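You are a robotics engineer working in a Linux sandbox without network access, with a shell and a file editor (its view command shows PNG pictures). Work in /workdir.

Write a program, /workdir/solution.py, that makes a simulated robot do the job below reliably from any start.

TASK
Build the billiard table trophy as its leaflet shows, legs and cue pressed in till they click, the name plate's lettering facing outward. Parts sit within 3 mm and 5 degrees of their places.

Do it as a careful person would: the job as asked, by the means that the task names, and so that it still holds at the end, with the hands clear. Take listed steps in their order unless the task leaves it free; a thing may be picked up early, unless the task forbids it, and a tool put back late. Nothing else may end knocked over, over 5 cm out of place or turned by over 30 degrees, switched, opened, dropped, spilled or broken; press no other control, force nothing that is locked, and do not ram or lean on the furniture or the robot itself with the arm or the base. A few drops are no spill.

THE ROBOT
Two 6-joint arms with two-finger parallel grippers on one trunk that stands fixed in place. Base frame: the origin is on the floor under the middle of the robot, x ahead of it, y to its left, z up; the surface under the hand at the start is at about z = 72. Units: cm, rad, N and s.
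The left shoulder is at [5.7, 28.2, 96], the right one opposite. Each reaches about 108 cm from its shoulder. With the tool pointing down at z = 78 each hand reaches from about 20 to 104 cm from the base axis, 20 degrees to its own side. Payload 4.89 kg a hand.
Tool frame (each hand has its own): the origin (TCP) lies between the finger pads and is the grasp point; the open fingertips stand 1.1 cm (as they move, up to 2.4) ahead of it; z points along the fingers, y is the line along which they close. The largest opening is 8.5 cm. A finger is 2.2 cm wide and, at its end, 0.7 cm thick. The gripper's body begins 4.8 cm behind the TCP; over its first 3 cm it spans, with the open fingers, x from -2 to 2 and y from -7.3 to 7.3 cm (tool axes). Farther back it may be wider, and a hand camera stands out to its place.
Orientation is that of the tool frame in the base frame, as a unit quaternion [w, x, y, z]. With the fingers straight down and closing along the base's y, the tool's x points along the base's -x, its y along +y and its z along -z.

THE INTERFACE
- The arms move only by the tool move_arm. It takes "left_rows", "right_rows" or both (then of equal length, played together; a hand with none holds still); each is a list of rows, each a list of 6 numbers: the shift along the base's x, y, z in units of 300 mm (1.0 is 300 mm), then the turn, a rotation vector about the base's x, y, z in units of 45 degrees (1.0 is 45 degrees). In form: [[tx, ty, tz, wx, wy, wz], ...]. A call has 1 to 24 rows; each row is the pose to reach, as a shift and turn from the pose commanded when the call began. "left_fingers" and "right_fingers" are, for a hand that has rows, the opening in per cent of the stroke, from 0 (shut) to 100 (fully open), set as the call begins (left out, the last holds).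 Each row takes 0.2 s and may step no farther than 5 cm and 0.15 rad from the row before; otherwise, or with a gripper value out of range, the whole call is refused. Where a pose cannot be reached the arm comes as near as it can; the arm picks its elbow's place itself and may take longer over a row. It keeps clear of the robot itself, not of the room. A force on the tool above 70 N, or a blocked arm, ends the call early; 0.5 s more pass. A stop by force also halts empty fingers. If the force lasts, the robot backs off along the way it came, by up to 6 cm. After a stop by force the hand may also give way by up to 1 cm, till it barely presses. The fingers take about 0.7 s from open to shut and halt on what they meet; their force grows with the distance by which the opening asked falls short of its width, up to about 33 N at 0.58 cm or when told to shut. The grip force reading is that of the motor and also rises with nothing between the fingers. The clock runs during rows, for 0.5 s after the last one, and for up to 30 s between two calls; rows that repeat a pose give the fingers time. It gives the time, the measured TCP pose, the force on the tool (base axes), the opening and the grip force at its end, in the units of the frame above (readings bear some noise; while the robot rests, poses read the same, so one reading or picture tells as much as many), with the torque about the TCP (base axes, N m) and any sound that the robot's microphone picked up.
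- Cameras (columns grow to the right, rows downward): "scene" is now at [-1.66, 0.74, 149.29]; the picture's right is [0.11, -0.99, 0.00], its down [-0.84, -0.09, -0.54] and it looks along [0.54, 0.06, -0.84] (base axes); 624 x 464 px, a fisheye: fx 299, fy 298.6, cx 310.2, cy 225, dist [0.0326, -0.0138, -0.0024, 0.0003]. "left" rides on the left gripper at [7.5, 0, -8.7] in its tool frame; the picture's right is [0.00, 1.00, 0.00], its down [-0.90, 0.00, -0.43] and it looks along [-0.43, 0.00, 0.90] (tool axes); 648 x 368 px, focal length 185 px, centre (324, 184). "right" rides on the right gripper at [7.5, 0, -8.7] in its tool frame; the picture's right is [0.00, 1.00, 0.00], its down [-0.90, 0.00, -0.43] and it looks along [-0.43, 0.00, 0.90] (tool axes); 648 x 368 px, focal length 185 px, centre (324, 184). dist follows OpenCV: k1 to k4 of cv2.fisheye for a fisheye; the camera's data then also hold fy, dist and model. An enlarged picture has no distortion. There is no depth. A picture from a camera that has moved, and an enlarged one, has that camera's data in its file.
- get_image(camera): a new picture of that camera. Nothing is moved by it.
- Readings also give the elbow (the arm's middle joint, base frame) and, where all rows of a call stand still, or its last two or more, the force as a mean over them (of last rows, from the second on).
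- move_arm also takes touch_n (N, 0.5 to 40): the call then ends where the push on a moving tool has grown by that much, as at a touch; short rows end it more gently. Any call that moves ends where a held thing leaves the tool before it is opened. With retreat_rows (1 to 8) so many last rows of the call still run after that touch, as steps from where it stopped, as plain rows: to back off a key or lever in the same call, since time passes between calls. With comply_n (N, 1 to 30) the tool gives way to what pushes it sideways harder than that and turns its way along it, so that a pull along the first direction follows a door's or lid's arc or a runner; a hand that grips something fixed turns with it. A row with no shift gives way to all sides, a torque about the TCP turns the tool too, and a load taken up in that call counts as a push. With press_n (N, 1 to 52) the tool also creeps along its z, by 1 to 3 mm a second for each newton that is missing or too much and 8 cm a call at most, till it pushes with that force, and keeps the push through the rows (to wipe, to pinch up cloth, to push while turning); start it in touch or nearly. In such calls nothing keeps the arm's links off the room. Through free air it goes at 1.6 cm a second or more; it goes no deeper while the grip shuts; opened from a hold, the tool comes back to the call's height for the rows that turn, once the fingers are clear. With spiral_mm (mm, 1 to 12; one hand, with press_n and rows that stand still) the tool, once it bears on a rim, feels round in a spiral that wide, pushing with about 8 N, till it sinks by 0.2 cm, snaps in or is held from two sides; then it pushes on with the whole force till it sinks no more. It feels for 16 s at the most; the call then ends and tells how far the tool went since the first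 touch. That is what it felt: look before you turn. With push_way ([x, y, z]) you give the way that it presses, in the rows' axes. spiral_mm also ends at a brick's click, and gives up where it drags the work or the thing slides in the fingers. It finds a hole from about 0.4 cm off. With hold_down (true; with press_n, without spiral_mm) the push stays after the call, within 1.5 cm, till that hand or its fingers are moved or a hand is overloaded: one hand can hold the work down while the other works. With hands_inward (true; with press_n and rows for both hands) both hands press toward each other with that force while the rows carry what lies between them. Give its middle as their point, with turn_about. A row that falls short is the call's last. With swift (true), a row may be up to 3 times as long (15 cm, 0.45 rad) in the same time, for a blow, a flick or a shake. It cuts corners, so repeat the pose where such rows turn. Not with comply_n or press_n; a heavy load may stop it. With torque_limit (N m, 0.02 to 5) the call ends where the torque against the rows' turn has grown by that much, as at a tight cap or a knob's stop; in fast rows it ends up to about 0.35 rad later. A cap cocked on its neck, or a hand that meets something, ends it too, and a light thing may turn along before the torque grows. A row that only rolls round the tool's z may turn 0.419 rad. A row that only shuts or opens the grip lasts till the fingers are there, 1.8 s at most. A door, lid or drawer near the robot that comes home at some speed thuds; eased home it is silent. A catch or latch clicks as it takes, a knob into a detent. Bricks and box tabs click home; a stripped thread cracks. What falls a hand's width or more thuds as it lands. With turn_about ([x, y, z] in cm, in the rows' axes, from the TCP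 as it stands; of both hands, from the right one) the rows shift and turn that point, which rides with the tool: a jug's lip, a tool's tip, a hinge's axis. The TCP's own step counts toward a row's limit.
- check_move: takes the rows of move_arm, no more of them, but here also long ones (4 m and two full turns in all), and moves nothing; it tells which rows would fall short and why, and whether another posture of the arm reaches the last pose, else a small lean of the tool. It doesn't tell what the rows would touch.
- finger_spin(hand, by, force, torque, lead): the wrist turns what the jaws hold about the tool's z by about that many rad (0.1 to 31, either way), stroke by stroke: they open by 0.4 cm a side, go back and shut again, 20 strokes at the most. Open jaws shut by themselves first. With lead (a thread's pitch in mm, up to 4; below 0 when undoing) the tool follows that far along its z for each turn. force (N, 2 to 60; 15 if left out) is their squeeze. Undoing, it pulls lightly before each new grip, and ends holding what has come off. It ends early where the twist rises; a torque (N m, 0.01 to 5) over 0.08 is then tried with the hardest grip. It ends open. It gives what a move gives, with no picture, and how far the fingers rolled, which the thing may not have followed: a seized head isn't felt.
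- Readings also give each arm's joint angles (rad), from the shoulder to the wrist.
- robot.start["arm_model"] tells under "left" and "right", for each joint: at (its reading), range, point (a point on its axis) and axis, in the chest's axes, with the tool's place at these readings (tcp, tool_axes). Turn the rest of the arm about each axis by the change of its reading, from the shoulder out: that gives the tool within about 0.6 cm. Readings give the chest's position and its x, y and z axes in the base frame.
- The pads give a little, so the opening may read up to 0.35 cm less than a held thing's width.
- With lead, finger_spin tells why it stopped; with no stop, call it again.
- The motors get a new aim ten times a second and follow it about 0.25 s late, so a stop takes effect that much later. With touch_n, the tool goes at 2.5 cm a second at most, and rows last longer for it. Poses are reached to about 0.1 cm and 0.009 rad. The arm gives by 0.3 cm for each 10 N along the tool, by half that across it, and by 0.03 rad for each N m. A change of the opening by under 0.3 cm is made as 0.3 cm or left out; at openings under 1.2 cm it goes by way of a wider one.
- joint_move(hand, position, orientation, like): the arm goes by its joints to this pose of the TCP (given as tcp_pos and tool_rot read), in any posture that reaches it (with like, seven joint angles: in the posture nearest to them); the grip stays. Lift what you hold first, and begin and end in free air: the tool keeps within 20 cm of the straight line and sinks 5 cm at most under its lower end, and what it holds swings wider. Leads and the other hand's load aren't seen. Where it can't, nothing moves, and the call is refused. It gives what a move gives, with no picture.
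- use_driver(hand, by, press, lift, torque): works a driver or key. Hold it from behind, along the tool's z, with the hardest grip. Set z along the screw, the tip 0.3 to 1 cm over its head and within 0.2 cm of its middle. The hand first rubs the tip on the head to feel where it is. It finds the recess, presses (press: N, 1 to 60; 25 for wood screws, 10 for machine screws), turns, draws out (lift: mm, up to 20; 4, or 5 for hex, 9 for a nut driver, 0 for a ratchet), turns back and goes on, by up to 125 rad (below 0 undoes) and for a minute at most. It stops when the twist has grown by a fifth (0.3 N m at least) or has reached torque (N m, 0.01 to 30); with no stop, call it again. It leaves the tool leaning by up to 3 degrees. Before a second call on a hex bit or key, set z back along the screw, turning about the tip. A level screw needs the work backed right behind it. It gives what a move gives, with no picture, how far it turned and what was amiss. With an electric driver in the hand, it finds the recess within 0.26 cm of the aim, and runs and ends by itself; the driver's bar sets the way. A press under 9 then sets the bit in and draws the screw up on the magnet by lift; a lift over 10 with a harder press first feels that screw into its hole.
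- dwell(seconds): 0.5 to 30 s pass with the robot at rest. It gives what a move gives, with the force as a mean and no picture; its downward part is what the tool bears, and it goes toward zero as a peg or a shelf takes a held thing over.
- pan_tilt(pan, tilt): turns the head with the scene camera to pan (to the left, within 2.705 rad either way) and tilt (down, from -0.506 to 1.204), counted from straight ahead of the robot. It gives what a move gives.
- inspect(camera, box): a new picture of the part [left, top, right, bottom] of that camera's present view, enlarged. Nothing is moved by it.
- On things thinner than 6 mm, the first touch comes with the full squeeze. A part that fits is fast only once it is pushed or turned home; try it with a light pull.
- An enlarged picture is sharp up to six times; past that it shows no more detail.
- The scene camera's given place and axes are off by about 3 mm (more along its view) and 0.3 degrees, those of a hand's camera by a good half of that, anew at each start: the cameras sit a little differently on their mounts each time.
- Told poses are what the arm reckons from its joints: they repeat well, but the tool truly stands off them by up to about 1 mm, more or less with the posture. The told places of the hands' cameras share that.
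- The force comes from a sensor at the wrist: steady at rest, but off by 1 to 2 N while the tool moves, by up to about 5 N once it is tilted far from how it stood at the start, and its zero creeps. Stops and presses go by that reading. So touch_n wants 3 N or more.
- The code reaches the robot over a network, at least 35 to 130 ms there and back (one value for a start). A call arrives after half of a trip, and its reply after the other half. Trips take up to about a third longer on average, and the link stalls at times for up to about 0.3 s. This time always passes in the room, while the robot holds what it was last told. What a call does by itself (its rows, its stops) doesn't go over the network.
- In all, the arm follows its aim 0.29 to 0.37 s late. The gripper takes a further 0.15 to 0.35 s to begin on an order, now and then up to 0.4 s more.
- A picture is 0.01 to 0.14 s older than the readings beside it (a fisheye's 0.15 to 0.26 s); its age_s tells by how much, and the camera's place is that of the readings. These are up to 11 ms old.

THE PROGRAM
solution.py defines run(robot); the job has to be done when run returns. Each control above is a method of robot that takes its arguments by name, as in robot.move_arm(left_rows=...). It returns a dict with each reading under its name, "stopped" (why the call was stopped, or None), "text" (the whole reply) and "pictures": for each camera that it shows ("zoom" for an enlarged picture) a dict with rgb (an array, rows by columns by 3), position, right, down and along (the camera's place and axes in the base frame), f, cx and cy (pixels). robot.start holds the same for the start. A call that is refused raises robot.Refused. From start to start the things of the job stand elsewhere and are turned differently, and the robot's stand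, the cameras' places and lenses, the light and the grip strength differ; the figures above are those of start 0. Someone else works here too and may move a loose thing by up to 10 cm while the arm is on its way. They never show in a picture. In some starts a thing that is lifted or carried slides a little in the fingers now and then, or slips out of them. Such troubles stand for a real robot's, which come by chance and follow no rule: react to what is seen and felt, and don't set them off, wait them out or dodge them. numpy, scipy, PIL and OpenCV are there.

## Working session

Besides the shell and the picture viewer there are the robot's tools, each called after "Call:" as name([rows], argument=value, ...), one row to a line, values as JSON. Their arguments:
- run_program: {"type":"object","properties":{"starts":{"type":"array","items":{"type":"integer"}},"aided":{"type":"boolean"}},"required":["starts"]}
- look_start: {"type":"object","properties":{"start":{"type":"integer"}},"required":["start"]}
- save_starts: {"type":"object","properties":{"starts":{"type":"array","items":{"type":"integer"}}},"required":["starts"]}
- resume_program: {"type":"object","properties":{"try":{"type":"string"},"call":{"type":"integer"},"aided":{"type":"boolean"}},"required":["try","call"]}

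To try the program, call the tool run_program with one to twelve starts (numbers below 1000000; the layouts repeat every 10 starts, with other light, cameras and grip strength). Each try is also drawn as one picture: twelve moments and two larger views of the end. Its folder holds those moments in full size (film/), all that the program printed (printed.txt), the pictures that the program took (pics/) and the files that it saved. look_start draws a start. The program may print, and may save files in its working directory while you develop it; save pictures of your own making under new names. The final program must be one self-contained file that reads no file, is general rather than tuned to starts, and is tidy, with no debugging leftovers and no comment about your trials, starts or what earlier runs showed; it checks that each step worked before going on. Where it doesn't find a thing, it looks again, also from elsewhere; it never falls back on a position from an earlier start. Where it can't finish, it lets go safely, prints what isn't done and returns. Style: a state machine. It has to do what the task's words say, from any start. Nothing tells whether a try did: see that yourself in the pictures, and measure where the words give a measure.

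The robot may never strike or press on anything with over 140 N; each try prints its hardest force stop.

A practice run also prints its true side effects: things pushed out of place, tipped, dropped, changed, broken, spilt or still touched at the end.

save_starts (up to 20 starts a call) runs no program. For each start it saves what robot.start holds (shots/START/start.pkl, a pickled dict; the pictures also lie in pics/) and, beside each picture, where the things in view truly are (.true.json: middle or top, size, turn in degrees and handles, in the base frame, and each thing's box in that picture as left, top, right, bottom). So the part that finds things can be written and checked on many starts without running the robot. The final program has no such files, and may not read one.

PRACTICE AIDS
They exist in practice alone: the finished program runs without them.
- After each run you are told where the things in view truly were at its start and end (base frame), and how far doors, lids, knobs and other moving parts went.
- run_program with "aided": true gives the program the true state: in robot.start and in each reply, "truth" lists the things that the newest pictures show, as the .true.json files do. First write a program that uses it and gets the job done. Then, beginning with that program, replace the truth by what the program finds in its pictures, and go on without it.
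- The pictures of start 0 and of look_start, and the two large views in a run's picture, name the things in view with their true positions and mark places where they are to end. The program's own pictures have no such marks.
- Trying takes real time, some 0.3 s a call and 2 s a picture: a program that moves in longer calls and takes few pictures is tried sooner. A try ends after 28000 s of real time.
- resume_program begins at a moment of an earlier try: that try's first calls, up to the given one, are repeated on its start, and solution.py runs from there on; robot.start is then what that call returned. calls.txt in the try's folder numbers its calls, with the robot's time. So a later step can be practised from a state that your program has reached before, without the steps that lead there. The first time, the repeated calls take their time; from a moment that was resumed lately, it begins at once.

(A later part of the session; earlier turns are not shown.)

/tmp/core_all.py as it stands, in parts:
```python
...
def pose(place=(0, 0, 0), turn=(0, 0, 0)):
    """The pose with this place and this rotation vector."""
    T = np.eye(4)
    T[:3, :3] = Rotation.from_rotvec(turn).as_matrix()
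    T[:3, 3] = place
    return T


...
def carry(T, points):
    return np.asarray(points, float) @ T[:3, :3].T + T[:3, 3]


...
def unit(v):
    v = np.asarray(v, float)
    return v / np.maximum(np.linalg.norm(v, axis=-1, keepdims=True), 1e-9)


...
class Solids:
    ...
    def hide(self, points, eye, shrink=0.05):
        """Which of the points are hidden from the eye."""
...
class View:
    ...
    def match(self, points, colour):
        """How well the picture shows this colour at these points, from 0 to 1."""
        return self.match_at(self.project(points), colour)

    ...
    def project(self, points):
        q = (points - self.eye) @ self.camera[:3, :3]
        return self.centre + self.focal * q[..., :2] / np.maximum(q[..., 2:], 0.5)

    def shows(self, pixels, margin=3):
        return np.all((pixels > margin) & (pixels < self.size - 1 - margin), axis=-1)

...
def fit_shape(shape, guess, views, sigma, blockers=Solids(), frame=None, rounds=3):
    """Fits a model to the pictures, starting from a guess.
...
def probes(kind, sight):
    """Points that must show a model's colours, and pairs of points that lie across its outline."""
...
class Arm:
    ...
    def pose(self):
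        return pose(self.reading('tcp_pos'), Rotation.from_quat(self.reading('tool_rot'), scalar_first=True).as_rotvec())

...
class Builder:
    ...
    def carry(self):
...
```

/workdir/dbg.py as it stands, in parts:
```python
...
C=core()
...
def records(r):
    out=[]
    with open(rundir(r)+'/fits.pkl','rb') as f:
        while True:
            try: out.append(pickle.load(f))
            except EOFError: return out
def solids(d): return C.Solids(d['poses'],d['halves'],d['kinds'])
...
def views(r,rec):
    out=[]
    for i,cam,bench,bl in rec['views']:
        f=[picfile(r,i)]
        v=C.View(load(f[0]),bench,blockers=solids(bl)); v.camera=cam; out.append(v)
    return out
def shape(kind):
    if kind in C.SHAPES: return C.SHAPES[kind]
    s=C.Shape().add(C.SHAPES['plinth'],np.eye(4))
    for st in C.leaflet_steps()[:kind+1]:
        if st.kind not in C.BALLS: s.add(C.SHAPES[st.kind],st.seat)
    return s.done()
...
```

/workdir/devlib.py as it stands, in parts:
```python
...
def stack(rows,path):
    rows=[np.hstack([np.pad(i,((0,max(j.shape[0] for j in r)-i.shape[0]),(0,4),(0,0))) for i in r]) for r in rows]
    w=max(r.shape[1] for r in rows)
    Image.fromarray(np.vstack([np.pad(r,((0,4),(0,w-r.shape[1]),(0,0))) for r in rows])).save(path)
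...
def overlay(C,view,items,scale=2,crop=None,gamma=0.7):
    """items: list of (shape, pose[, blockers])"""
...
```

```bash
cd /workdir; cat > ov.py <<'E'
"""ov.py run:call:kind[:index[:view]] ... -> /tmp/m.png, and prints quality/seen/colour"""
from dbg import *
ims=[];cache={}
for a in sys.argv[1:]:
    run,call,kind,*k=a.split(':'); k=[int(x) for x in k]+[None,None]
    if run not in cache: cache[run]=records(run)
    recs=[x for x in cache[run] if x['call']==int(call) and str(x['kind']).startswith(kind)]
    def q(rec):
        vs=views(run,rec); f=C.fit_shape(shape(rec['kind']),rec['pose'],vs,np.array(rec['sigma'])*0.02,solids(rec['blockers']),rec['frame']); return f
    rec=recs[k[0]] if k[0] is not None else max(recs,key=lambda r:q(r).quality)
    f=q(rec); v=views(run,rec)[k[1] or 0]; txt=''
    if rec['kind'] in C.SHAPES:
        sk,col=C.probes(rec['kind'],tuple(np.rint(3*C.unit(v.eye-C.carry(f.pose,shape(rec['kind']).middle))@f.pose[:3,:3])))[:2]
        P=C.carry(f.pose,sk); sh=v.shows(v.project(P))&~(solids(rec['blockers'])+v.blockers).hide(P+0.2*C.unit(v.eye-P),v.eye); m=v.match(P,col)
        txt='shown %.2f '%sh.mean()+' '.join('c%d:%d:%.2f'%(c,(sh&(col==c)).sum(),m[sh&(col==c)].mean()) for c in np.unique(col[sh]))
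    print(a,'q %.2f seen %.2f'%(f.quality,f.seen),txt)
    ims.append(overlay(C,v,[(shape(rec['kind']),rec['pose'],solids(rec['blockers']))],1))
stack([ims[i:i+2] for i in range(0,len(ims),2)],'/tmp/m.png')
E
python3 ov.py 016_start0:586:cue 016_start0:598:cue 016_start0:607:cue 016_start4:692:cue 016_start0:396:short 016_start1:549:red
```

```text
016_start0:586:cue q 0.88 seen 0.91 shown 0.92 c1:4:1.00 c4:26:0.89 c5:7:0.16 c6:22:0.16
016_start0:598:cue q 0.85 seen 0.51 shown 0.88 c4:31:0.29 c5:3:0.05 c6:22:0.32
016_start0:607:cue q 0.93 seen 0.47 shown 0.77 c4:27:0.34 c6:22:0.41
016_start4:692:cue q 0.86 seen 0.91 shown 0.92 c1:4:1.00 c4:26:0.71 c5:7:0.56 c6:22:0.07
016_start0:396:short q 0.49 seen 0.64 shown 0.91 c1:15:0.43 c2:43:0.70Traceback (most recent call last):
  File "/workdir/ov.py", line 10, in <module>
    rec=recs[k[0]] if k[0] is not None else max(recs,key=lambda r:q(r).quality)
                                            ~~~^^^^^^^^^^^^^^^^^^^^^^^^^^^^^^^^
ValueError: max() iterable argument is empty
```

View /tmp/m.png

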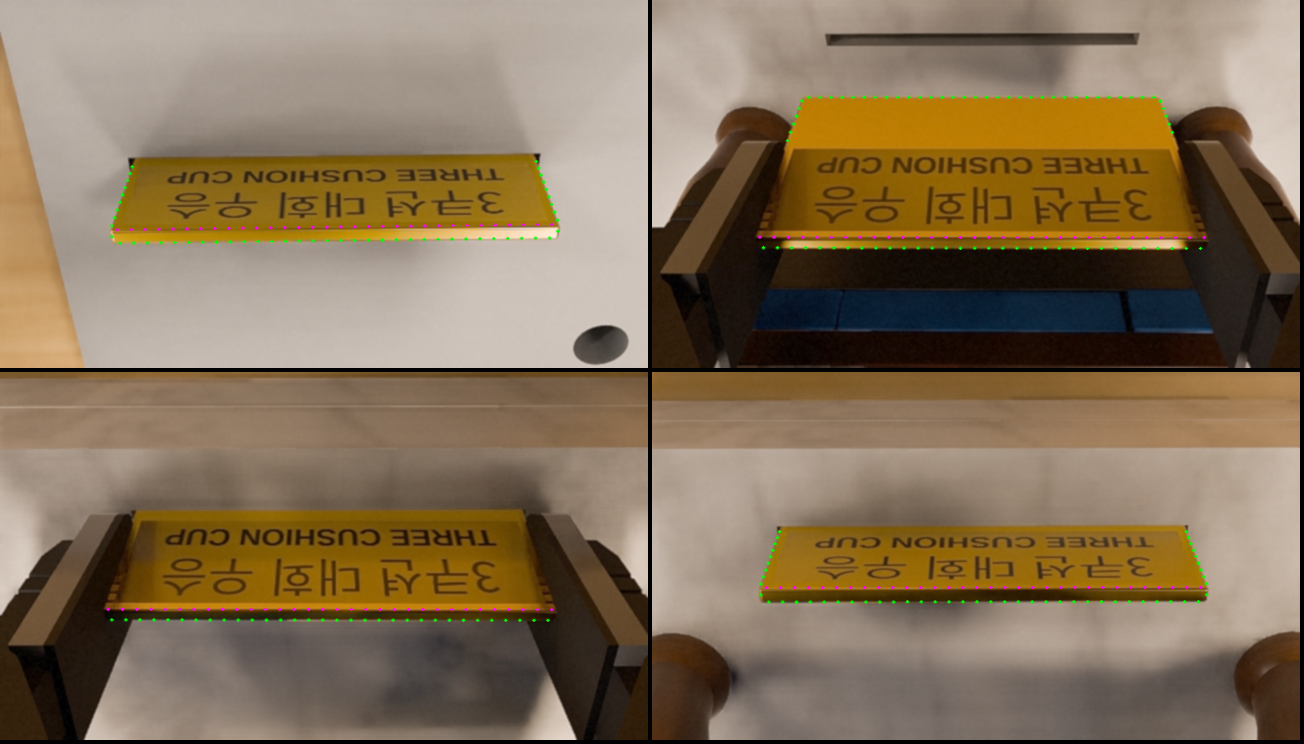

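```bash
cd /workdir; ls; wc -l src/*; cat build.sh
```

```text
__pycache__
build.sh
dbg.py
devlib.py
ed.py
exp.py
gmm.py
montage.py
odd.py
ov.py
pics
resume.py
resume.txt
runs
shapefit.py
shots
solution.py
src
st.py
start0
t1.py
t10.py
t11.py
t12.py
t13.py
t14.py
t15.py
t2.py
t3.py
t4.py
t5.py
t6.py
t7.py
t8.py
t9.py
t9.sh
train.py
v
xlib.py
   87 src/a_head.py
  334 src/b_shapes.py
  288 src/c_vision.py
  189 src/d_find.py
   79 src/e_world.py
  219 src/f_arm.py
  239 src/g_plan.py
   49 src/h_steps.py
  530 src/i_build.py
 2014 total
#!/bin/sh
# build.sh [final]
cd /workdir
if [ "$1" = final ]; then cat src/*.py | grep -v '# DBG$' > solution.py; else cat src/*.py > solution.py; fi
python3 -m py_compile solution.py && wc -l solution.py
```

```bash
cd /workdir; cat src/a_head.py src/b_shapes.py src/c_vision.py
```

```text
"""Builds the billiard table trophy with two arms.

Lengths are in cm and angles in rad.  A pose is a 4 x 4 matrix.  Every thing on the bench has a
small solid model; the models are found in the pictures by colour and fitted to the edges there,
and the same models tell which grips and paths are free.
"""
from dataclasses import dataclass, field
from enum import Enum, auto
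from functools import cached_property, lru_cache
from itertools import product

import cv2
import numpy as np
from scipy.ndimage import maximum_filter1d
from scipy.optimize import least_squares
from scipy.spatial.transform import Rotation

BENCH_Z = 72.0
X, Y, Z = np.eye(3)
deg = np.radians
CLOCK, KEEP = [0, 0], [0]  # DBG
import time, pickle  # DBG
np.set_printoptions(precision=2, suppress=True, linewidth=200)  # DBG
def note(*a): open('log.txt', 'a').write('%3d %5.1f ' % (CLOCK[1], CLOCK[0]) + ' '.join('%.2f' % x if isinstance(x, (float, np.floating)) else ps(x) if getattr(x, 'shape', 0) == (4, 4) else str(x) for x in a) + '\n')  # DBG
def ps(T): return '(%.2f %.2f %.2f | %.1f %.1f %.1f)' % (*T[:3, 3], *Rotation.from_matrix(T[:3, :3]).as_euler('xyz', degrees=True))  # DBG


# ---------------------------------------------------------------------------- poses

def pose(place=(0, 0, 0), turn=(0, 0, 0)):
    """The pose with this place and this rotation vector."""
    T = np.eye(4)
    T[:3, :3] = Rotation.from_rotvec(turn).as_matrix()
    T[:3, 3] = place
    return T


def flat(x, y, z, yaw=0.0):
    return pose((x, y, z), (0, 0, yaw))


def inv(T):
    out = np.eye(4)
    out[:3, :3] = T[:3, :3].T
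    out[:3, 3] = -T[:3, :3].T @ T[:3, 3]
    return out


def carry(T, points):
    return np.asarray(points, float) @ T[:3, :3].T + T[:3, 3]


def turn_of(T):
    return Rotation.from_matrix(T[:3, :3]).as_rotvec()


def yaw_of(T):
    return np.arctan2(T[1, 0], T[0, 0])


def shifted(T, shift):
    return pose(shift) @ T


def raised(T, height):
    return shifted(T, height * Z)


def unit(v):
    v = np.asarray(v, float)
    return v / np.maximum(np.linalg.norm(v, axis=-1, keepdims=True), 1e-9)


def dot(a, b):
    return np.einsum('...k,...k->...', a, b)


def gap_between(A, B):
    """Distance and angle between two poses."""
    return np.linalg.norm(A[:3, 3] - B[:3, 3]), np.linalg.norm(turn_of(A @ inv(B)))


def frange(low, high, step):
    """Evenly spread values from low to high, no farther apart than step."""
    return np.linspace(low, high, int(np.ceil(abs(high - low) / step - 1e-9)) + 1)


# ---------------------------------------------------------------------------- solid models

BENCH, BLUE, WOOD, BLACK, BRASS, PALE, RED, IVORY, GREEN = range(9)
BOX, ROUND, SPHERE = range(3)


class Solids:
    """Boxes, cylinders and spheres, kept in arrays for distances and lines of sight."""

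    def __init__(self, poses=(), halves=(), kinds=()):
        self.poses = np.reshape(poses, (-1, 4, 4))
        self.halves = np.reshape(halves, (-1, 3))
        self.kinds = np.asarray(kinds, int)

    def __add__(self, other):
        return Solids(np.concatenate([self.poses, other.poses]), np.vstack([self.halves, other.halves]),
                      np.concatenate([self.kinds, other.kinds]))

    def at(self, T):
        return Solids(T @ self.poses, self.halves, self.kinds)

    def only(self, keep):
        return Solids(self.poses[keep], self.halves[keep], self.kinds[keep])

    def local(self, points):
        return (points[None] - self.poses[:, None, :3, 3]) @ self.poses[:, :3, :3]

    def distances(self, points):
        """Signed distance of each point (columns) from each solid (rows)."""
        q = np.abs(self.local(points))
        turned, ball = self.kinds == ROUND, self.kinds == SPHERE
        q[turned, :, 0], q[turned, :, 1] = np.hypot(q[turned, :, 0], q[turned, :, 1]), -99
        q[ball, :, 0], q[ball, :, 1:] = np.linalg.norm(q[ball], axis=2), -99
        q -= self.halves[:, None]
        inside = np.minimum(np.maximum(np.maximum(q[..., 0], q[..., 1]), q[..., 2]), 0)
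        np.maximum(q, 0, out=q)
        return np.sqrt(dot(q, q)) + inside

    @cached_property
    def bounds(self):
        extent = np.einsum('nij,nj->ni', np.abs(self.poses[:, :3, :3]), self.halves)
        return self.poses[:, :3, 3] - extent, self.poses[:, :3, 3] + extent

    def clearance(self, balls, most=2.0):
        """The least room between the solids and the balls (rows of middle and radius), up to most."""
        points, reach = balls[:, :3], balls[:, 3:] + most
        low, high = self.bounds
        some = np.flatnonzero(np.all((low < (points + reach).max(0)) & (high > (points - reach).min(0)), axis=1))
        close = np.ones((len(some), len(points)), bool)
        for k in range(3):
            close &= (low[some, k, None] < points[:, k] + reach[:, 0]) & (high[some, k, None] > points[:, k] - reach[:, 0])
        if not close.any():
            return most
        balls = balls[close.any(0)]
        return min(most, (self.only(some[close.any(1)]).distances(balls[:, :3]) - balls[:, 3]).min())

    def near(self, point, reach):
        return self.only(self.distances(np.array([point]))[:, 0] < reach)

    def hide(self, points, eye, shrink=0.05):
        """Which of the points are hidden from the eye."""
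        start = self.local(points)
        ray = self.local(eye[None]) - start + 1e-9
        half = self.halves[:, None] - shrink
        a, b = (-half - start) / ray, (half - start) / ray
        enter, leave = np.minimum(a, b).max(2), np.maximum(a, b).min(2)
        for kind, axes in ((ROUND, 2), (SPHERE, 3)):
            k = self.kinds == kind
            s, r = start[k, :, :axes], ray[k, :, :axes]
            middle = -dot(s, r) / dot(r, r)
            chord = middle ** 2 - (dot(s, s) - half[k, :, 0] ** 2) / dot(r, r)
            chord = np.sign(chord) * np.sqrt(np.abs(chord))
            enter[k], leave[k] = np.maximum(enter[k], middle - chord), np.minimum(leave[k], middle + chord)
        return (np.maximum(enter, 0) < np.minimum(leave, 1)).any(0)


class Shape:
    """A thing's model: its solids, the edges that a camera can see, and points of its skin.

    A row of `edges` holds a point, the edge's direction, the normals of the two faces that meet
    there and their colour.  A row of `skin` holds a point, its normal and its colour.
    """

    def __init__(self, spacing=0.3):
        self.spacing = spacing
        self.solids = Solids()
        self.edges = np.zeros((0, 13))
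        self.skin = np.zeros((0, 7))
        self.cones = np.zeros((0, 6))
        self.radius = None

    @staticmethod
    def rows(points, *columns):
        return np.hstack([points] + [np.broadcast_to(c, (len(points), np.shape(c)[-1])) for c in columns])

    def add_edges(self, points, along, normal_a, normal_b, colour):
        self.edges = np.vstack([self.edges, self.rows(points, along, normal_a, normal_b, [colour])])

    def add_skin(self, points, normal, colour):
        self.skin = np.vstack([self.skin, self.rows(points, normal, [colour])])

    def middles(self, half, step):
        count = max(1, int(round(2 * half / step)))
        return ((np.arange(count) + 0.5) / count * 2 - 1) * half

    def box(self, xs, ys, zs, colour, frame=np.eye(4), solid=True):
        low, high = np.transpose([xs, ys, zs])
        T, half = frame @ pose((low + high) / 2), (high - low) / 2
        axes, middle = T[:3, :3].T, T[:3, 3]
        for i, j, k in ((0, 1, 2), (1, 2, 0), (2, 0, 1)):
            line = middle + self.middles(half[i], self.spacing)[:, None] * axes[i]
            for a in (-1, 1):
                for b in (-1, 1):
                    points = line + a * half[j] * axes[j] + b * half[k] * axes[k]
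                    self.add_edges(points, axes[i], a * axes[j], b * axes[k], colour)
            u, v = np.meshgrid(self.middles(half[j], 2 * self.spacing), self.middles(half[k], 2 * self.spacing))
            face = middle + u.reshape(-1, 1) * axes[j] + v.reshape(-1, 1) * axes[k]
            for a in (-1, 1):
                self.add_skin(face + a * half[i] * axes[i], a * axes[i], colour)
        if solid:
            self.solids += Solids(T, half, [BOX])
        return self

    def ring(self, radius):
        angles = self.middles(np.pi, min(0.55, self.spacing / radius))
        return np.column_stack([np.cos(angles), np.sin(angles), 0 * angles])

    def lathe(self, x, y, profile, colour):
        """A turned body on an upright axis; the profile lists (z, radius) from below."""
        foot = np.array([x, y, 0.0])
        slopes = [(r1 - r0) / (z1 - z0) for (z0, r0), (z1, r1) in zip(profile, profile[1:])]
        for i, (z, r) in enumerate(profile):
            out = self.ring(r)
            below = unit(out - slopes[i - 1] * Z) if i else -Z + 0 * out
            above = unit(out - slopes[i] * Z) if i < len(slopes) else Z + 0 * out
            if above[0, 2] > below[0, 2]:
                self.add_edges(foot + z * Z + r * out, np.cross(Z, out), below, above, colour)
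        for (z0, r0), (z1, r1), slope in zip(profile, profile[1:], slopes):
            for z in (z0 + z1) / 2 + self.middles((z1 - z0) / 2, self.spacing):
                r = r0 + slope * (z - z0)
                out = self.ring(r)[::2]
                self.cones = np.vstack([self.cones, (x, y, z, r, slope, colour)])
                self.add_skin(foot + z * Z + r * out, unit(out - slope * Z), colour)
            count = int(abs(r1 - r0) / 0.16) + 1
            for share in (np.arange(count) + 0.5) / count:
                r = r0 + (r1 - r0) * share
                self.solids += Solids(pose((x, y, z0 + (z1 - z0) * share)), (r, r, (z1 - z0) / 2 / count), [ROUND])
        return self

    def spot(self, x, y, z, radius, colour):
        """A hole or a dot in a face of this colour that looks up."""
        out, middle = self.ring(radius), np.array([x, y, z])
        self.add_edges(middle + radius * out, np.cross(Z, out), Z, Z - 0.01 * out, colour)
        self.skin = self.skin[np.linalg.norm(self.skin[:, :3] - middle, axis=1) > radius + 0.1]
        return self

    def slot(self, y, z, half_length, half_width, colour):
        line = np.array([0, y, z]) + self.middles(half_length, self.spacing)[:, None] * X
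        for side in (-1, 1):
            self.add_edges(line + side * half_width * Y, X, Z, Z - 0.01 * side * Y, colour)
            self.add_edges(np.array([[side * half_length, y, z]]), Y, Z, Z - 0.01 * side * X, colour)
        self.skin = self.skin[np.linalg.norm(self.skin[:, None, :3] - line, axis=2).min(1) > half_width + 0.1]
        return self

    def sphere(self, radius, colour):
        self.radius, self.colour = radius, colour
        self.solids += Solids(np.eye(4), [radius] * 3, [SPHERE])
        for z in self.middles(1, 0.25):
            out = self.ring(1)[::2] * np.sqrt(1 - z * z) + z * Z
            self.add_skin(radius * out, out, colour)
        return self

    def add(self, other, T):
        """Takes in another model, standing upright at this pose."""
        for name, ways in (('edges', (3, 6, 9)), ('skin', (3,)), ('cones', ())):
            rows = getattr(other, name).copy()
            rows[:, :3] = carry(T, rows[:, :3])
            for k in ways:
                rows[:, k:k + 3] = rows[:, k:k + 3] @ T[:3, :3].T
            setattr(self, name, np.vstack([getattr(self, name), rows]))
        self.solids += other.solids.at(T)
        return self

    def done(self):
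        """Drops the edges and skin that lie in seams."""
        point, a, b = self.edges[:, :3], self.edges[:, 6:9], self.edges[:, 9:12]
        boxes = self.solids.only(self.solids.kinds == BOX)
        if len(boxes.kinds):
            seam = [boxes.distances(point + 0.05 * side).min(0) < -0.01 for side in (a - b, b - a, a + b)]
            self.edges = self.edges[~np.any(seam, 0)]
            self.skin = self.skin[boxes.distances(self.skin[:, :3] + 0.05 * self.skin[:, 3:6]).min(0) > 0]
        self.points = np.vstack([self.skin[:, :3], self.edges[::2, :3]])
        self.low, self.high = self.points.min(0), self.points.max(0)
        self.middle = (self.low + self.high) / 2
        self.size = np.linalg.norm(self.points - self.middle, axis=1).max()
        return self

    def outline(self, eye):
        """The edges as seen from the eye: rows of point, direction, outward way, colour, weight."""
        if self.radius:
            distance, toward = np.linalg.norm(eye), unit(eye)
            u = unit(np.cross(toward, [0.3, 0.5, 0.1]))
            out = self.ring(2) @ np.array([u, np.cross(toward, u), toward])
            share = self.radius / distance
            points = self.radius * (share * toward + np.sqrt(1 - share ** 2) * out)
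            return self.rows(points, np.cross(toward, out), out, [self.colour], [1])
        point, along, a, b, colour = np.split(self.edges, [3, 6, 9, 12], axis=1)
        sight = unit(eye - point)
        face_a, face_b, sharp = dot(a, sight), dot(b, sight), dot(a, b)
        front, back = np.maximum(face_a, face_b), np.minimum(face_a, face_b)
        marking, crease = sharp > 0.9999, back > 0.05
        weight = np.where(marking, front > 0.2, np.where(crease, 0.3 * (sharp < 0.5), front > 0.0))
        outward = np.where(marking[:, None], unit(b - a), a + b)
        found = [self.rows(point, along, outward, colour, weight[:, None])[weight > 0]]
        x, y, z, r, slope, colour = self.cones.T
        cosine = (r + slope * (eye[2] - z)) / (np.hypot(eye[0] - x, eye[1] - y) + 1e-9)
        for side in (-1, 1):
            angle = np.arctan2(eye[1] - y, eye[0] - x) + side * np.arccos(np.clip(cosine, -1, 1))
            out = np.column_stack([np.cos(angle), np.sin(angle), 0 * angle])
            points = np.column_stack([x, y, z]) + r[:, None] * out
            rows = self.rows(points, unit(Z + slope[:, None] * out), out, colour[:, None], [1])
            found.append(rows[np.abs(cosine) < 0.98])
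        return np.vstack(found)


def pin(top, foot):
    return [(foot, 0.295), (top - 0.15, 0.295), (top, 0.18)]


def both(half):
    return -half, half


def plinth_shape():
    shape = Shape(0.4).box(both(12), both(8.2), (0, PLINTH_TOP), PALE)
    for x, y in LEG_HOLES + [CUE_HOLE]:
        shape.spot(x, y, PLINTH_TOP, 0.6, PALE)
    return shape.slot(SLOT_Y, PLINTH_TOP, 4.05, 0.19, PALE).done()


def holder_shape():
    shape = Shape(0.4).box(both(7.18), both(13.48), (0, HOLDER_TOP), PALE)
    for x, y in HOLDER_LEG_HOLES + HOLDER_BALL_HOLES:
        shape.spot(x, y, HOLDER_TOP, 0.7, PALE)
    return shape.done()


def leg_shape():
    body = [(1.2, 1.07), (1.56, 1.095), (1.92, 0.835), (2.7, 0.915), (3.65, 1.13), (LEG_SHOULDER, 1.14)]
    shape = Shape(0.2).lathe(0, 0, [(0, 0.455), (0.16, 0.58), (1.2, 0.58)], WOOD).lathe(0, 0, body, WOOD)
    return shape.lathe(0, 0, pin(6.2, LEG_SHOULDER), BRASS).done()


def beam_shape():
    shape = Shape().box(both(8.98), both(0.9), (0, BEAM_TOP), BLACK)
    for side in (-1, 1):
        shape.spot(6.6 * side, 0, BEAM_TOP, 0.36, BLACK).lathe(8.2 * side, 0, pin(3.8, BEAM_TOP), BRASS)
< truncated lines 345-430 >
...58, 0.61, -1.16, 0.30, 0.15, 0.41),
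    (WOOD, 0.24, 0.26, -0.19, -0.81, 0.05, 0.14, 0.25),
    (WOOD, 0.21, 0.36, -0.58, -0.99, 0.05, 0.25, 0.25),
    (WOOD, 0.18, 0.45, -1.37, -1.25, 0.05, 0.29, 0.29),
    (WOOD, 0.17, 0.12, 0.04, -0.51, 0.06, 0.09, 0.20),
    (WOOD, 0.12, -0.06, 0.20, -0.09, 0.06, 0.06, 0.19),
    (WOOD, 0.08, 0.52, -0.73, -2.02, 0.09, 0.23, 0.25),
    (BLACK, 0.54, -0.05, 0.15, -0.90, 0.04, 0.06, 0.33),
    (BLACK, 0.36, 0.31, -0.69, -1.97, 0.06, 0.12, 0.24),
    (BLACK, 0.10, 0.17, -0.45, -1.43, 0.06, 0.23, 0.30),
    (BRASS, 0.40, 0.14, -1.29, -0.56, 0.04, 0.37, 0.28),
    (BRASS, 0.29, 0.26, -2.13, -0.51, 0.07, 0.47, 0.21),
    (BRASS, 0.21, 0.05, -0.40, -0.26, 0.05, 0.22, 0.34),
    (BRASS, 0.10, 0.29, -1.00, -1.26, 0.08, 0.48, 0.40),
    (PALE, 0.77, -0.17, 0.25, 0.18, 0.03, 0.05, 0.14),
    (PALE, 0.16, 0.09, -0.23, -0.67, 0.06, 0.20, 0.28),
    (PALE, 0.07, -0.12, 0.16, -0.79, 0.04, 0.07, 0.40),
    (RED, 0.67, 1.61, -0.82, -1.95, 0.39, 0.48, 0.35),
    (RED, 0.33, 0.87, -0.44, -1.09, 0.24, 0.54, 0.34),
    (IVORY, 0.72, -0.14, 0.20, 0.16, 0.04, 0.06, 0.15),
    (IVORY, 0.28, 0.00, -0.04, -0.30, 0.09, 0.19, 0.24),
    (GREEN, 1.00, -0.70, -0.42, -1.60, 0.15, 0.15, 0.30),
])


def colour_table():
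    """For each step of red/green, blue/green and brightness, how likely each colour is."""
    steps = np.stack(np.meshgrid(*[np.arange(n) for n in COLOUR_STEPS], indexing='ij'), -1)
    features = (steps / COLOUR_SCALE + COLOUR_LOW).astype(np.float32)
    table = np.zeros(COLOUR_STEPS + (GREEN + 1,), np.float32)
    for colour, share, *figures in COLOUR_MODEL:
        off = (features - figures[:3]) / figures[3:]
        table[..., int(colour)] += share ** 0.5 / np.prod(figures[3:]) * (1 + dot(off, off) / 9) ** -4.5
    return (table / table.max(-1, keepdims=True)) ** 0.4


COLOUR_STEPS, COLOUR_SCALE, COLOUR_LOW = (100, 72, 24), np.array([36, 22, 6.5]), np.array([-1.3, -2.1, -3.0])
COLOUR_TABLE = colour_table()


def bench_colour(rgb):
    """The colour that the bench has in a picture; all other colours are judged against it."""
    pixels = rgb.reshape(-1, 3) + 4.0
    red, blue = np.log(pixels[:, 0] / pixels[:, 1]), np.log(pixels[:, 2] / pixels[:, 1])
    like = (red > 0.1) & (red < 0.45) & (blue > -0.7) & (blue < -0.15) & (pixels[:, 1] > 90)
    return np.median(pixels[like], axis=0) - 4 if like.sum() > 500 else np.array([185.0, 145.0, 100.0])


def merged(tiles, focal):
    """One picture made of several enlarged parts of the same view."""
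    spans = [(np.array([[0, 0], t['rgb'].shape[1::-1]]) - [t['cx'], t['cy']]) * focal / t['f'] for t in tiles]
    low, high = np.floor(np.min(spans, axis=(0, 1))), np.ceil(np.max(spans, axis=(0, 1)))
    size = tuple((high - low).astype(int))
    rgb = np.zeros(size[::-1] + (3,), np.uint8)
    for tile, span in zip(tiles, spans):
        scale = focal / tile['f']
        warp = np.column_stack([scale * np.eye(2), span[0] - low + (scale - 1) / 2])
        cv2.warpAffine(tile['rgb'], warp, size, rgb, cv2.INTER_LINEAR, cv2.BORDER_TRANSPARENT)
    return dict(tiles[0], rgb=rgb, f=focal, cx=-low[0], cy=-low[1])


class View:
    """A pinhole picture and the pose of its camera (x right, y down, z along the view)."""

    def __init__(self, picture, bench, correction=np.eye(4), blockers=Solids()):
        axes = np.column_stack([picture[name] for name in ('right', 'down', 'along')])
        self.told = pose(picture['position'], Rotation.from_matrix(axes).as_rotvec())
        self.camera = self.told @ correction
        self.focal = picture['f']
        self.centre = np.array([picture['cx'], picture['cy']]) - 0.5
        self.image = cv2.GaussianBlur(picture['rgb'].astype(np.float32), (0, 0), 0.8)
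        self.size = np.array(self.image.shape[1::-1])
        self.bench, self.blockers = bench, blockers
        self.id = CLOCK[1]  # DBG

    @cached_property
    def cells(self):
        """Each pixel's row in the table of colours."""
        red, green, blue = cv2.split(np.log(cv2.blur(self.image, (3, 3)) / self.bench.astype(np.float32) + 0.04))
        index = 0
        for feature, low, scale, steps in zip((red - green, blue - green, green), COLOUR_LOW, COLOUR_SCALE, COLOUR_STEPS):
            index = index * steps + np.clip(np.rint((feature - low) * scale), 0, steps - 1).astype(np.int32)
        return index

    def spots(self, pixels):
        return tuple(np.clip(np.rint(pixels[..., k]), 0, self.size[k] - 1).astype(int) for k in (1, 0))

    def match(self, points, colour):
        """How well the picture shows this colour at these points, from 0 to 1."""
        return self.match_at(self.project(points), colour)

    def match_at(self, pixels, colour):
        return COLOUR_TABLE.reshape(-1, GREEN + 1)[self.cells[self.spots(pixels)], colour] * self.shows(pixels, 0)

    def contrast(self, points, others):
        step = self.image[self.spots(self.project(points))] - self.image[self.spots(self.project(others))]
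        return np.minimum(np.sqrt(dot(step, step)) / 50, 1)

    @property
    def eye(self):
        return self.camera[:3, 3]

    def project(self, points):
        q = (points - self.eye) @ self.camera[:3, :3]
        return self.centre + self.focal * q[..., :2] / np.maximum(q[..., 2:], 0.5)

    def shows(self, pixels, margin=3):
        return np.all((pixels > margin) & (pixels < self.size - 1 - margin), axis=-1)

    def on_level(self, pixel, z):
        ray = self.camera[:3, :3] @ np.append((np.asarray(pixel) - self.centre) / self.focal, 1)
        return self.eye + ray * (z - self.eye[2]) / ray[2]

    def sample(self, image, pixels):
        pixels = pixels.astype(np.float32)
        return cv2.remap(image, pixels[..., 0], pixels[..., 1], cv2.INTER_LINEAR, borderMode=cv2.BORDER_REPLICATE)


@dataclass
class Fit:
    """A model's fitted pose, the share of its edges found there, and the pose's uncertainty."""
    pose: np.ndarray
    quality: float = 0.0
    seen: float = 0.0
    error: np.ndarray = field(default_factory=lambda: np.full(6, np.inf))
    marks: list = field(default_factory=list)


class EdgeSearch:
    """The edges of a model at one pose, and how sharply the pictures change across each of them."""
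    STEP = 0.5
    BIAS = 0.5          # px by which blur moves the sharpest edge toward its dark side

    def __init__(self, shape, T, views, blockers, frame, reach):
        parts = [self.gather(shape, T, view, blockers, frame) for view in views]
        self.views, self.parts = views, parts
        self.rates = np.vstack([p['rates'] for p in parts])
        self.weight = np.concatenate([p['weight'] for p in parts])
        self.whole = max(p['whole'] for p in parts)
        self.count = len(self.weight)
        if self.count:
            self.spread = np.linalg.norm(self.rates * reach, axis=1)
            half = int(np.clip(2.5 * np.percentile(self.spread, 90) + 5, 6, 90) / self.STEP)
            self.offsets = np.arange(-half, half + 1) * self.STEP
            profiles = [self.profiles(view, part) for view, part in zip(views, parts) if len(part['weight'])]
            self.strength, self.lean, self.suited = np.concatenate(profiles, axis=1)

    @staticmethod
    def gather(shape, T, view, blockers, frame):
        eye = carry(inv(T), view.eye)
        rows = shape.outline(eye)
        if not shape.radius:
            rows = rows[~shape.solids.hide(rows[:, :3] + 0.12 * unit(eye - rows[:, :3]), eye)]
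        whole = rows[:, 10].sum()
        points = carry(T, rows[:, :3])
        keep = view.shows(view.project(points), 5)
        beside = points + 0.1 * unit(rows[:, 6:9]) @ T[:3, :3].T
        keep[keep] = ~(blockers + view.blockers).hide(beside[keep] + 0.05 * unit(view.eye - points[keep]), view.eye, 0)
        rows, points = rows[keep], points[keep]
        pixels = view.project(points)
        along, outward = (view.project(points + 0.01 * rows[:, k:k + 3] @ T[:3, :3].T) - pixels for k in (3, 6))
        normal = unit(along)[:, ::-1] * [1, -1]
        normal *= np.where(dot(normal, outward) < 0, -1, 1)[:, None]
        pull = np.column_stack([dot(normal, view.project(points + 0.01 * axis) - pixels) * 100 for axis in np.eye(3)])
        rates = np.hstack([pull @ frame[:3, :3], np.cross(points - frame[:3, 3], pull) @ frame[:3, :3]])
        return dict(points=points, pixels=pixels, normal=normal, rates=rates, colour=rows[:, 9].astype(int),
                    weight=rows[:, 10], plain=rows[:, 10] < 1, whole=whole)

    def profiles(self, view, part):
        normal = part['normal'][:, None]
        line = part['pixels'][:, None] + self.offsets[None, :, None] * normal
        across = normal[..., ::-1] * [1, -1]
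        colours = sum(view.sample(view.image, line + k * across) for k in (-1.5, 0, 1.5)) / 3
        change, lean = np.zeros((2,) + line.shape[:2])
        change[:, 2:-2] = np.linalg.norm(colours[:, 4:] - colours[:, :-4], axis=2)
        light = colours.sum(2) + 15
        lean[:, 4:-4] = (light[:, :-8] - light[:, 8:]) / (light[:, :-8] + light[:, 8:])
        own = view.match_at(line, part['colour'][:, None])
        suited = (0.3 + 0.7 * np.roll(own, 6, axis=1)) * (1 - 0.35 * np.roll(own, -6, axis=1))
        return change / (change + 18) * view.shows(line, 1), lean, np.where(part['plain'][:, None], 1, suited)

    def scores(self, steps, slack):
        """How well each of these changes of the pose puts the model's edges on those of the pictures."""
        width = max(1, int(round(slack / self.STEP)))
        table = cv2.blur(maximum_filter1d(self.strength * self.suited, width + 1, axis=1), (width | 1, 1))
        index = np.rint(steps @ self.rates.T / self.STEP).astype(int) + len(self.offsets) // 2
        return table[np.arange(self.count), np.clip(index, 0, len(self.offsets) - 1)] @ self.weight

    def best_step(self, reach, rng):
        """A search by chance over the changes of pose, narrowed round the best ones."""
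        centres, width = np.zeros((1, 6)), 1.0
        spread = np.median(self.spread)
        while True:
            count = 2500 if width == 1 else 800
            steps = np.vstack([centres, centres[rng.integers(len(centres), size=count)]
                               + rng.normal(size=(count, 6)) * reach * width])
            score = self.scores(steps, 0.35 * width * spread) / self.weight.sum()
            score -= 0.004 * np.sum((steps / reach) ** 2, axis=1)
            centres = steps[np.argsort(-score)[:12]]
            if width * spread < 1.5:
                return centres[0]
            width *= 0.45

    def nearest(self, step, window):
        """For each edge, the offset and strength of the best mark near where this step puts it."""
        s, rows = self.strength, np.arange(self.count)
        peak = np.zeros(s.shape, bool)
        peak[:, 1:-1] = (s[:, 1:-1] >= s[:, :-2]) & (s[:, 1:-1] > s[:, 2:])
        merit = peak * s * np.exp(-0.5 * ((self.offsets - (self.rates @ step)[:, None]) / window) ** 2)
        k = np.clip(merit.argmax(1), 1, s.shape[1] - 2)
        left, middle, right = s[rows, k - 1], s[rows, k], s[rows, k + 1]
        fine = np.clip((left - right) / np.minimum(2 * (left - 2 * middle + right), -1e-9), -0.5, 0.5)
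        return self.offsets[k] + fine * self.STEP - self.BIAS * self.lean[rows, k], middle * (merit.max(1) > 0)


def fit_shape(shape, guess, views, sigma, blockers=Solids(), frame=None, rounds=3):
    """Fits a model to the pictures, starting from a guess.

    sigma tells how far off the guess may be, along and about the axes of frame.
    """
    if frame is None:
        frame = pose(carry(guess, shape.middle))
    sigma = np.maximum(sigma, 1e-5)
    rng = np.random.default_rng(0)
    total = np.zeros(6)

    def moved(change):
        return frame @ pose(change[:3], change[3:]) @ inv(frame) @ guess

    for turn in range(rounds):
        reach = sigma * (1, 0.25, 0.0)[min(turn, 2)] + 1e-6
        edges = EdgeSearch(shape, moved(total), views, blockers, frame @ pose(total[:3]), reach)
        if edges.count < 8:
            return Fit(guess)
        step = edges.best_step(reach, rng) if turn < 2 else np.zeros(6)
        for window in (3.0, 2.0, 1.5, 1.2):
            offsets, strength = edges.nearest(step, window)
            for _ in range(2):
                miss = offsets - edges.rates @ step
                weight = edges.weight * np.clip(strength / 0.6, 0, 1) ** 2 / (1 + (2 * miss / window) ** 2) ** 2
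                trust = weight / (0.5 ** 2 * max(1, weight.sum() / 60))
                pull = edges.rates.T * trust
                if shape.radius:        # a ball's outline swells or shrinks with the light, so its size tells little
                    pull -= np.outer(pull.sum(1), trust) / (trust.sum() + 1)
                    miss -= np.clip(np.median(miss), -1.5, 1.5)
                normal = pull @ edges.rates + np.diag(sigma ** -2)
                step = np.linalg.solve(normal, pull @ offsets - total / sigma ** 2)
        total += step
    found = np.clip((strength - 0.2) / 0.25, 0, 1) * np.exp(-0.5 * (miss / 1.3) ** 2)
    marks, first = [], 0
    for part in edges.parts:
        rows = slice(first, first + len(part['weight']))
        marks.append((carry(inv(moved(total - step)), part['points']), part['pixels'] + offsets[rows, None] * part['normal'],
                      part['normal'], weight[rows]))
        first = rows.stop
    seen = min(1.0, edges.weight.sum() / edges.whole)
    if views[0].focal != 1400: pickle.dump(dict(call=CLOCK[1], views=[(v.id, v.camera, v.bench, vars(v.blockers)) for v in views], kind=next((k for k, s in SHAPES.items() if s is shape), getattr(shape, 'tag', '?')), guess=guess, pose=moved(total), sigma=sigma, frame=frame, blockers=vars(blockers)), open('fits.pkl', 'ab')) if KEEP[0] else 0  # DBG
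    return Fit(moved(total), found @ edges.weight / edges.weight.sum(), seen, np.sqrt(np.diag(np.linalg.inv(normal))), marks)


def camera_error(views, fits):
    """How a hand's camera truly sits, and the plinth's pose, from the plinth's edges in several views."""
    start = fits[0].pose
    sigma = np.array([0.2] * 3 + [0.004] * 3 + [1, 1, 0.05, 0.002, 0.002, 0.1] + [0.03] * 3 * len(views))
    start = flat(*start[:2, 3], BENCH_Z, yaw_of(start))

    def misses(values):
        error, plinth, drifts = pose(*values[:6].reshape(2, 3)), start @ pose(*values[6:12].reshape(2, 3)), values[12:].reshape(-1, 3)
        rows = [values / sigma]
        for view, fit, drift in zip(views, fits, drifts):
            points, pixels, normals, weights = fit.marks[0]
            view.camera = shifted(view.told, drift) @ error
            rows.append(dot(view.project(carry(plinth, points)) - pixels, normals) * np.sqrt(60 * weights / weights.sum()) / 0.5)
        return np.concatenate(rows)

    values = least_squares(misses, 0 * sigma, x_scale=sigma).x
    note('  drifts', values[12:], 'cost', np.sum(misses(values) ** 2))  # DBG
    return pose(*values[:6].reshape(2, 3)), start @ pose(*values[6:12].reshape(2, 3))
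```

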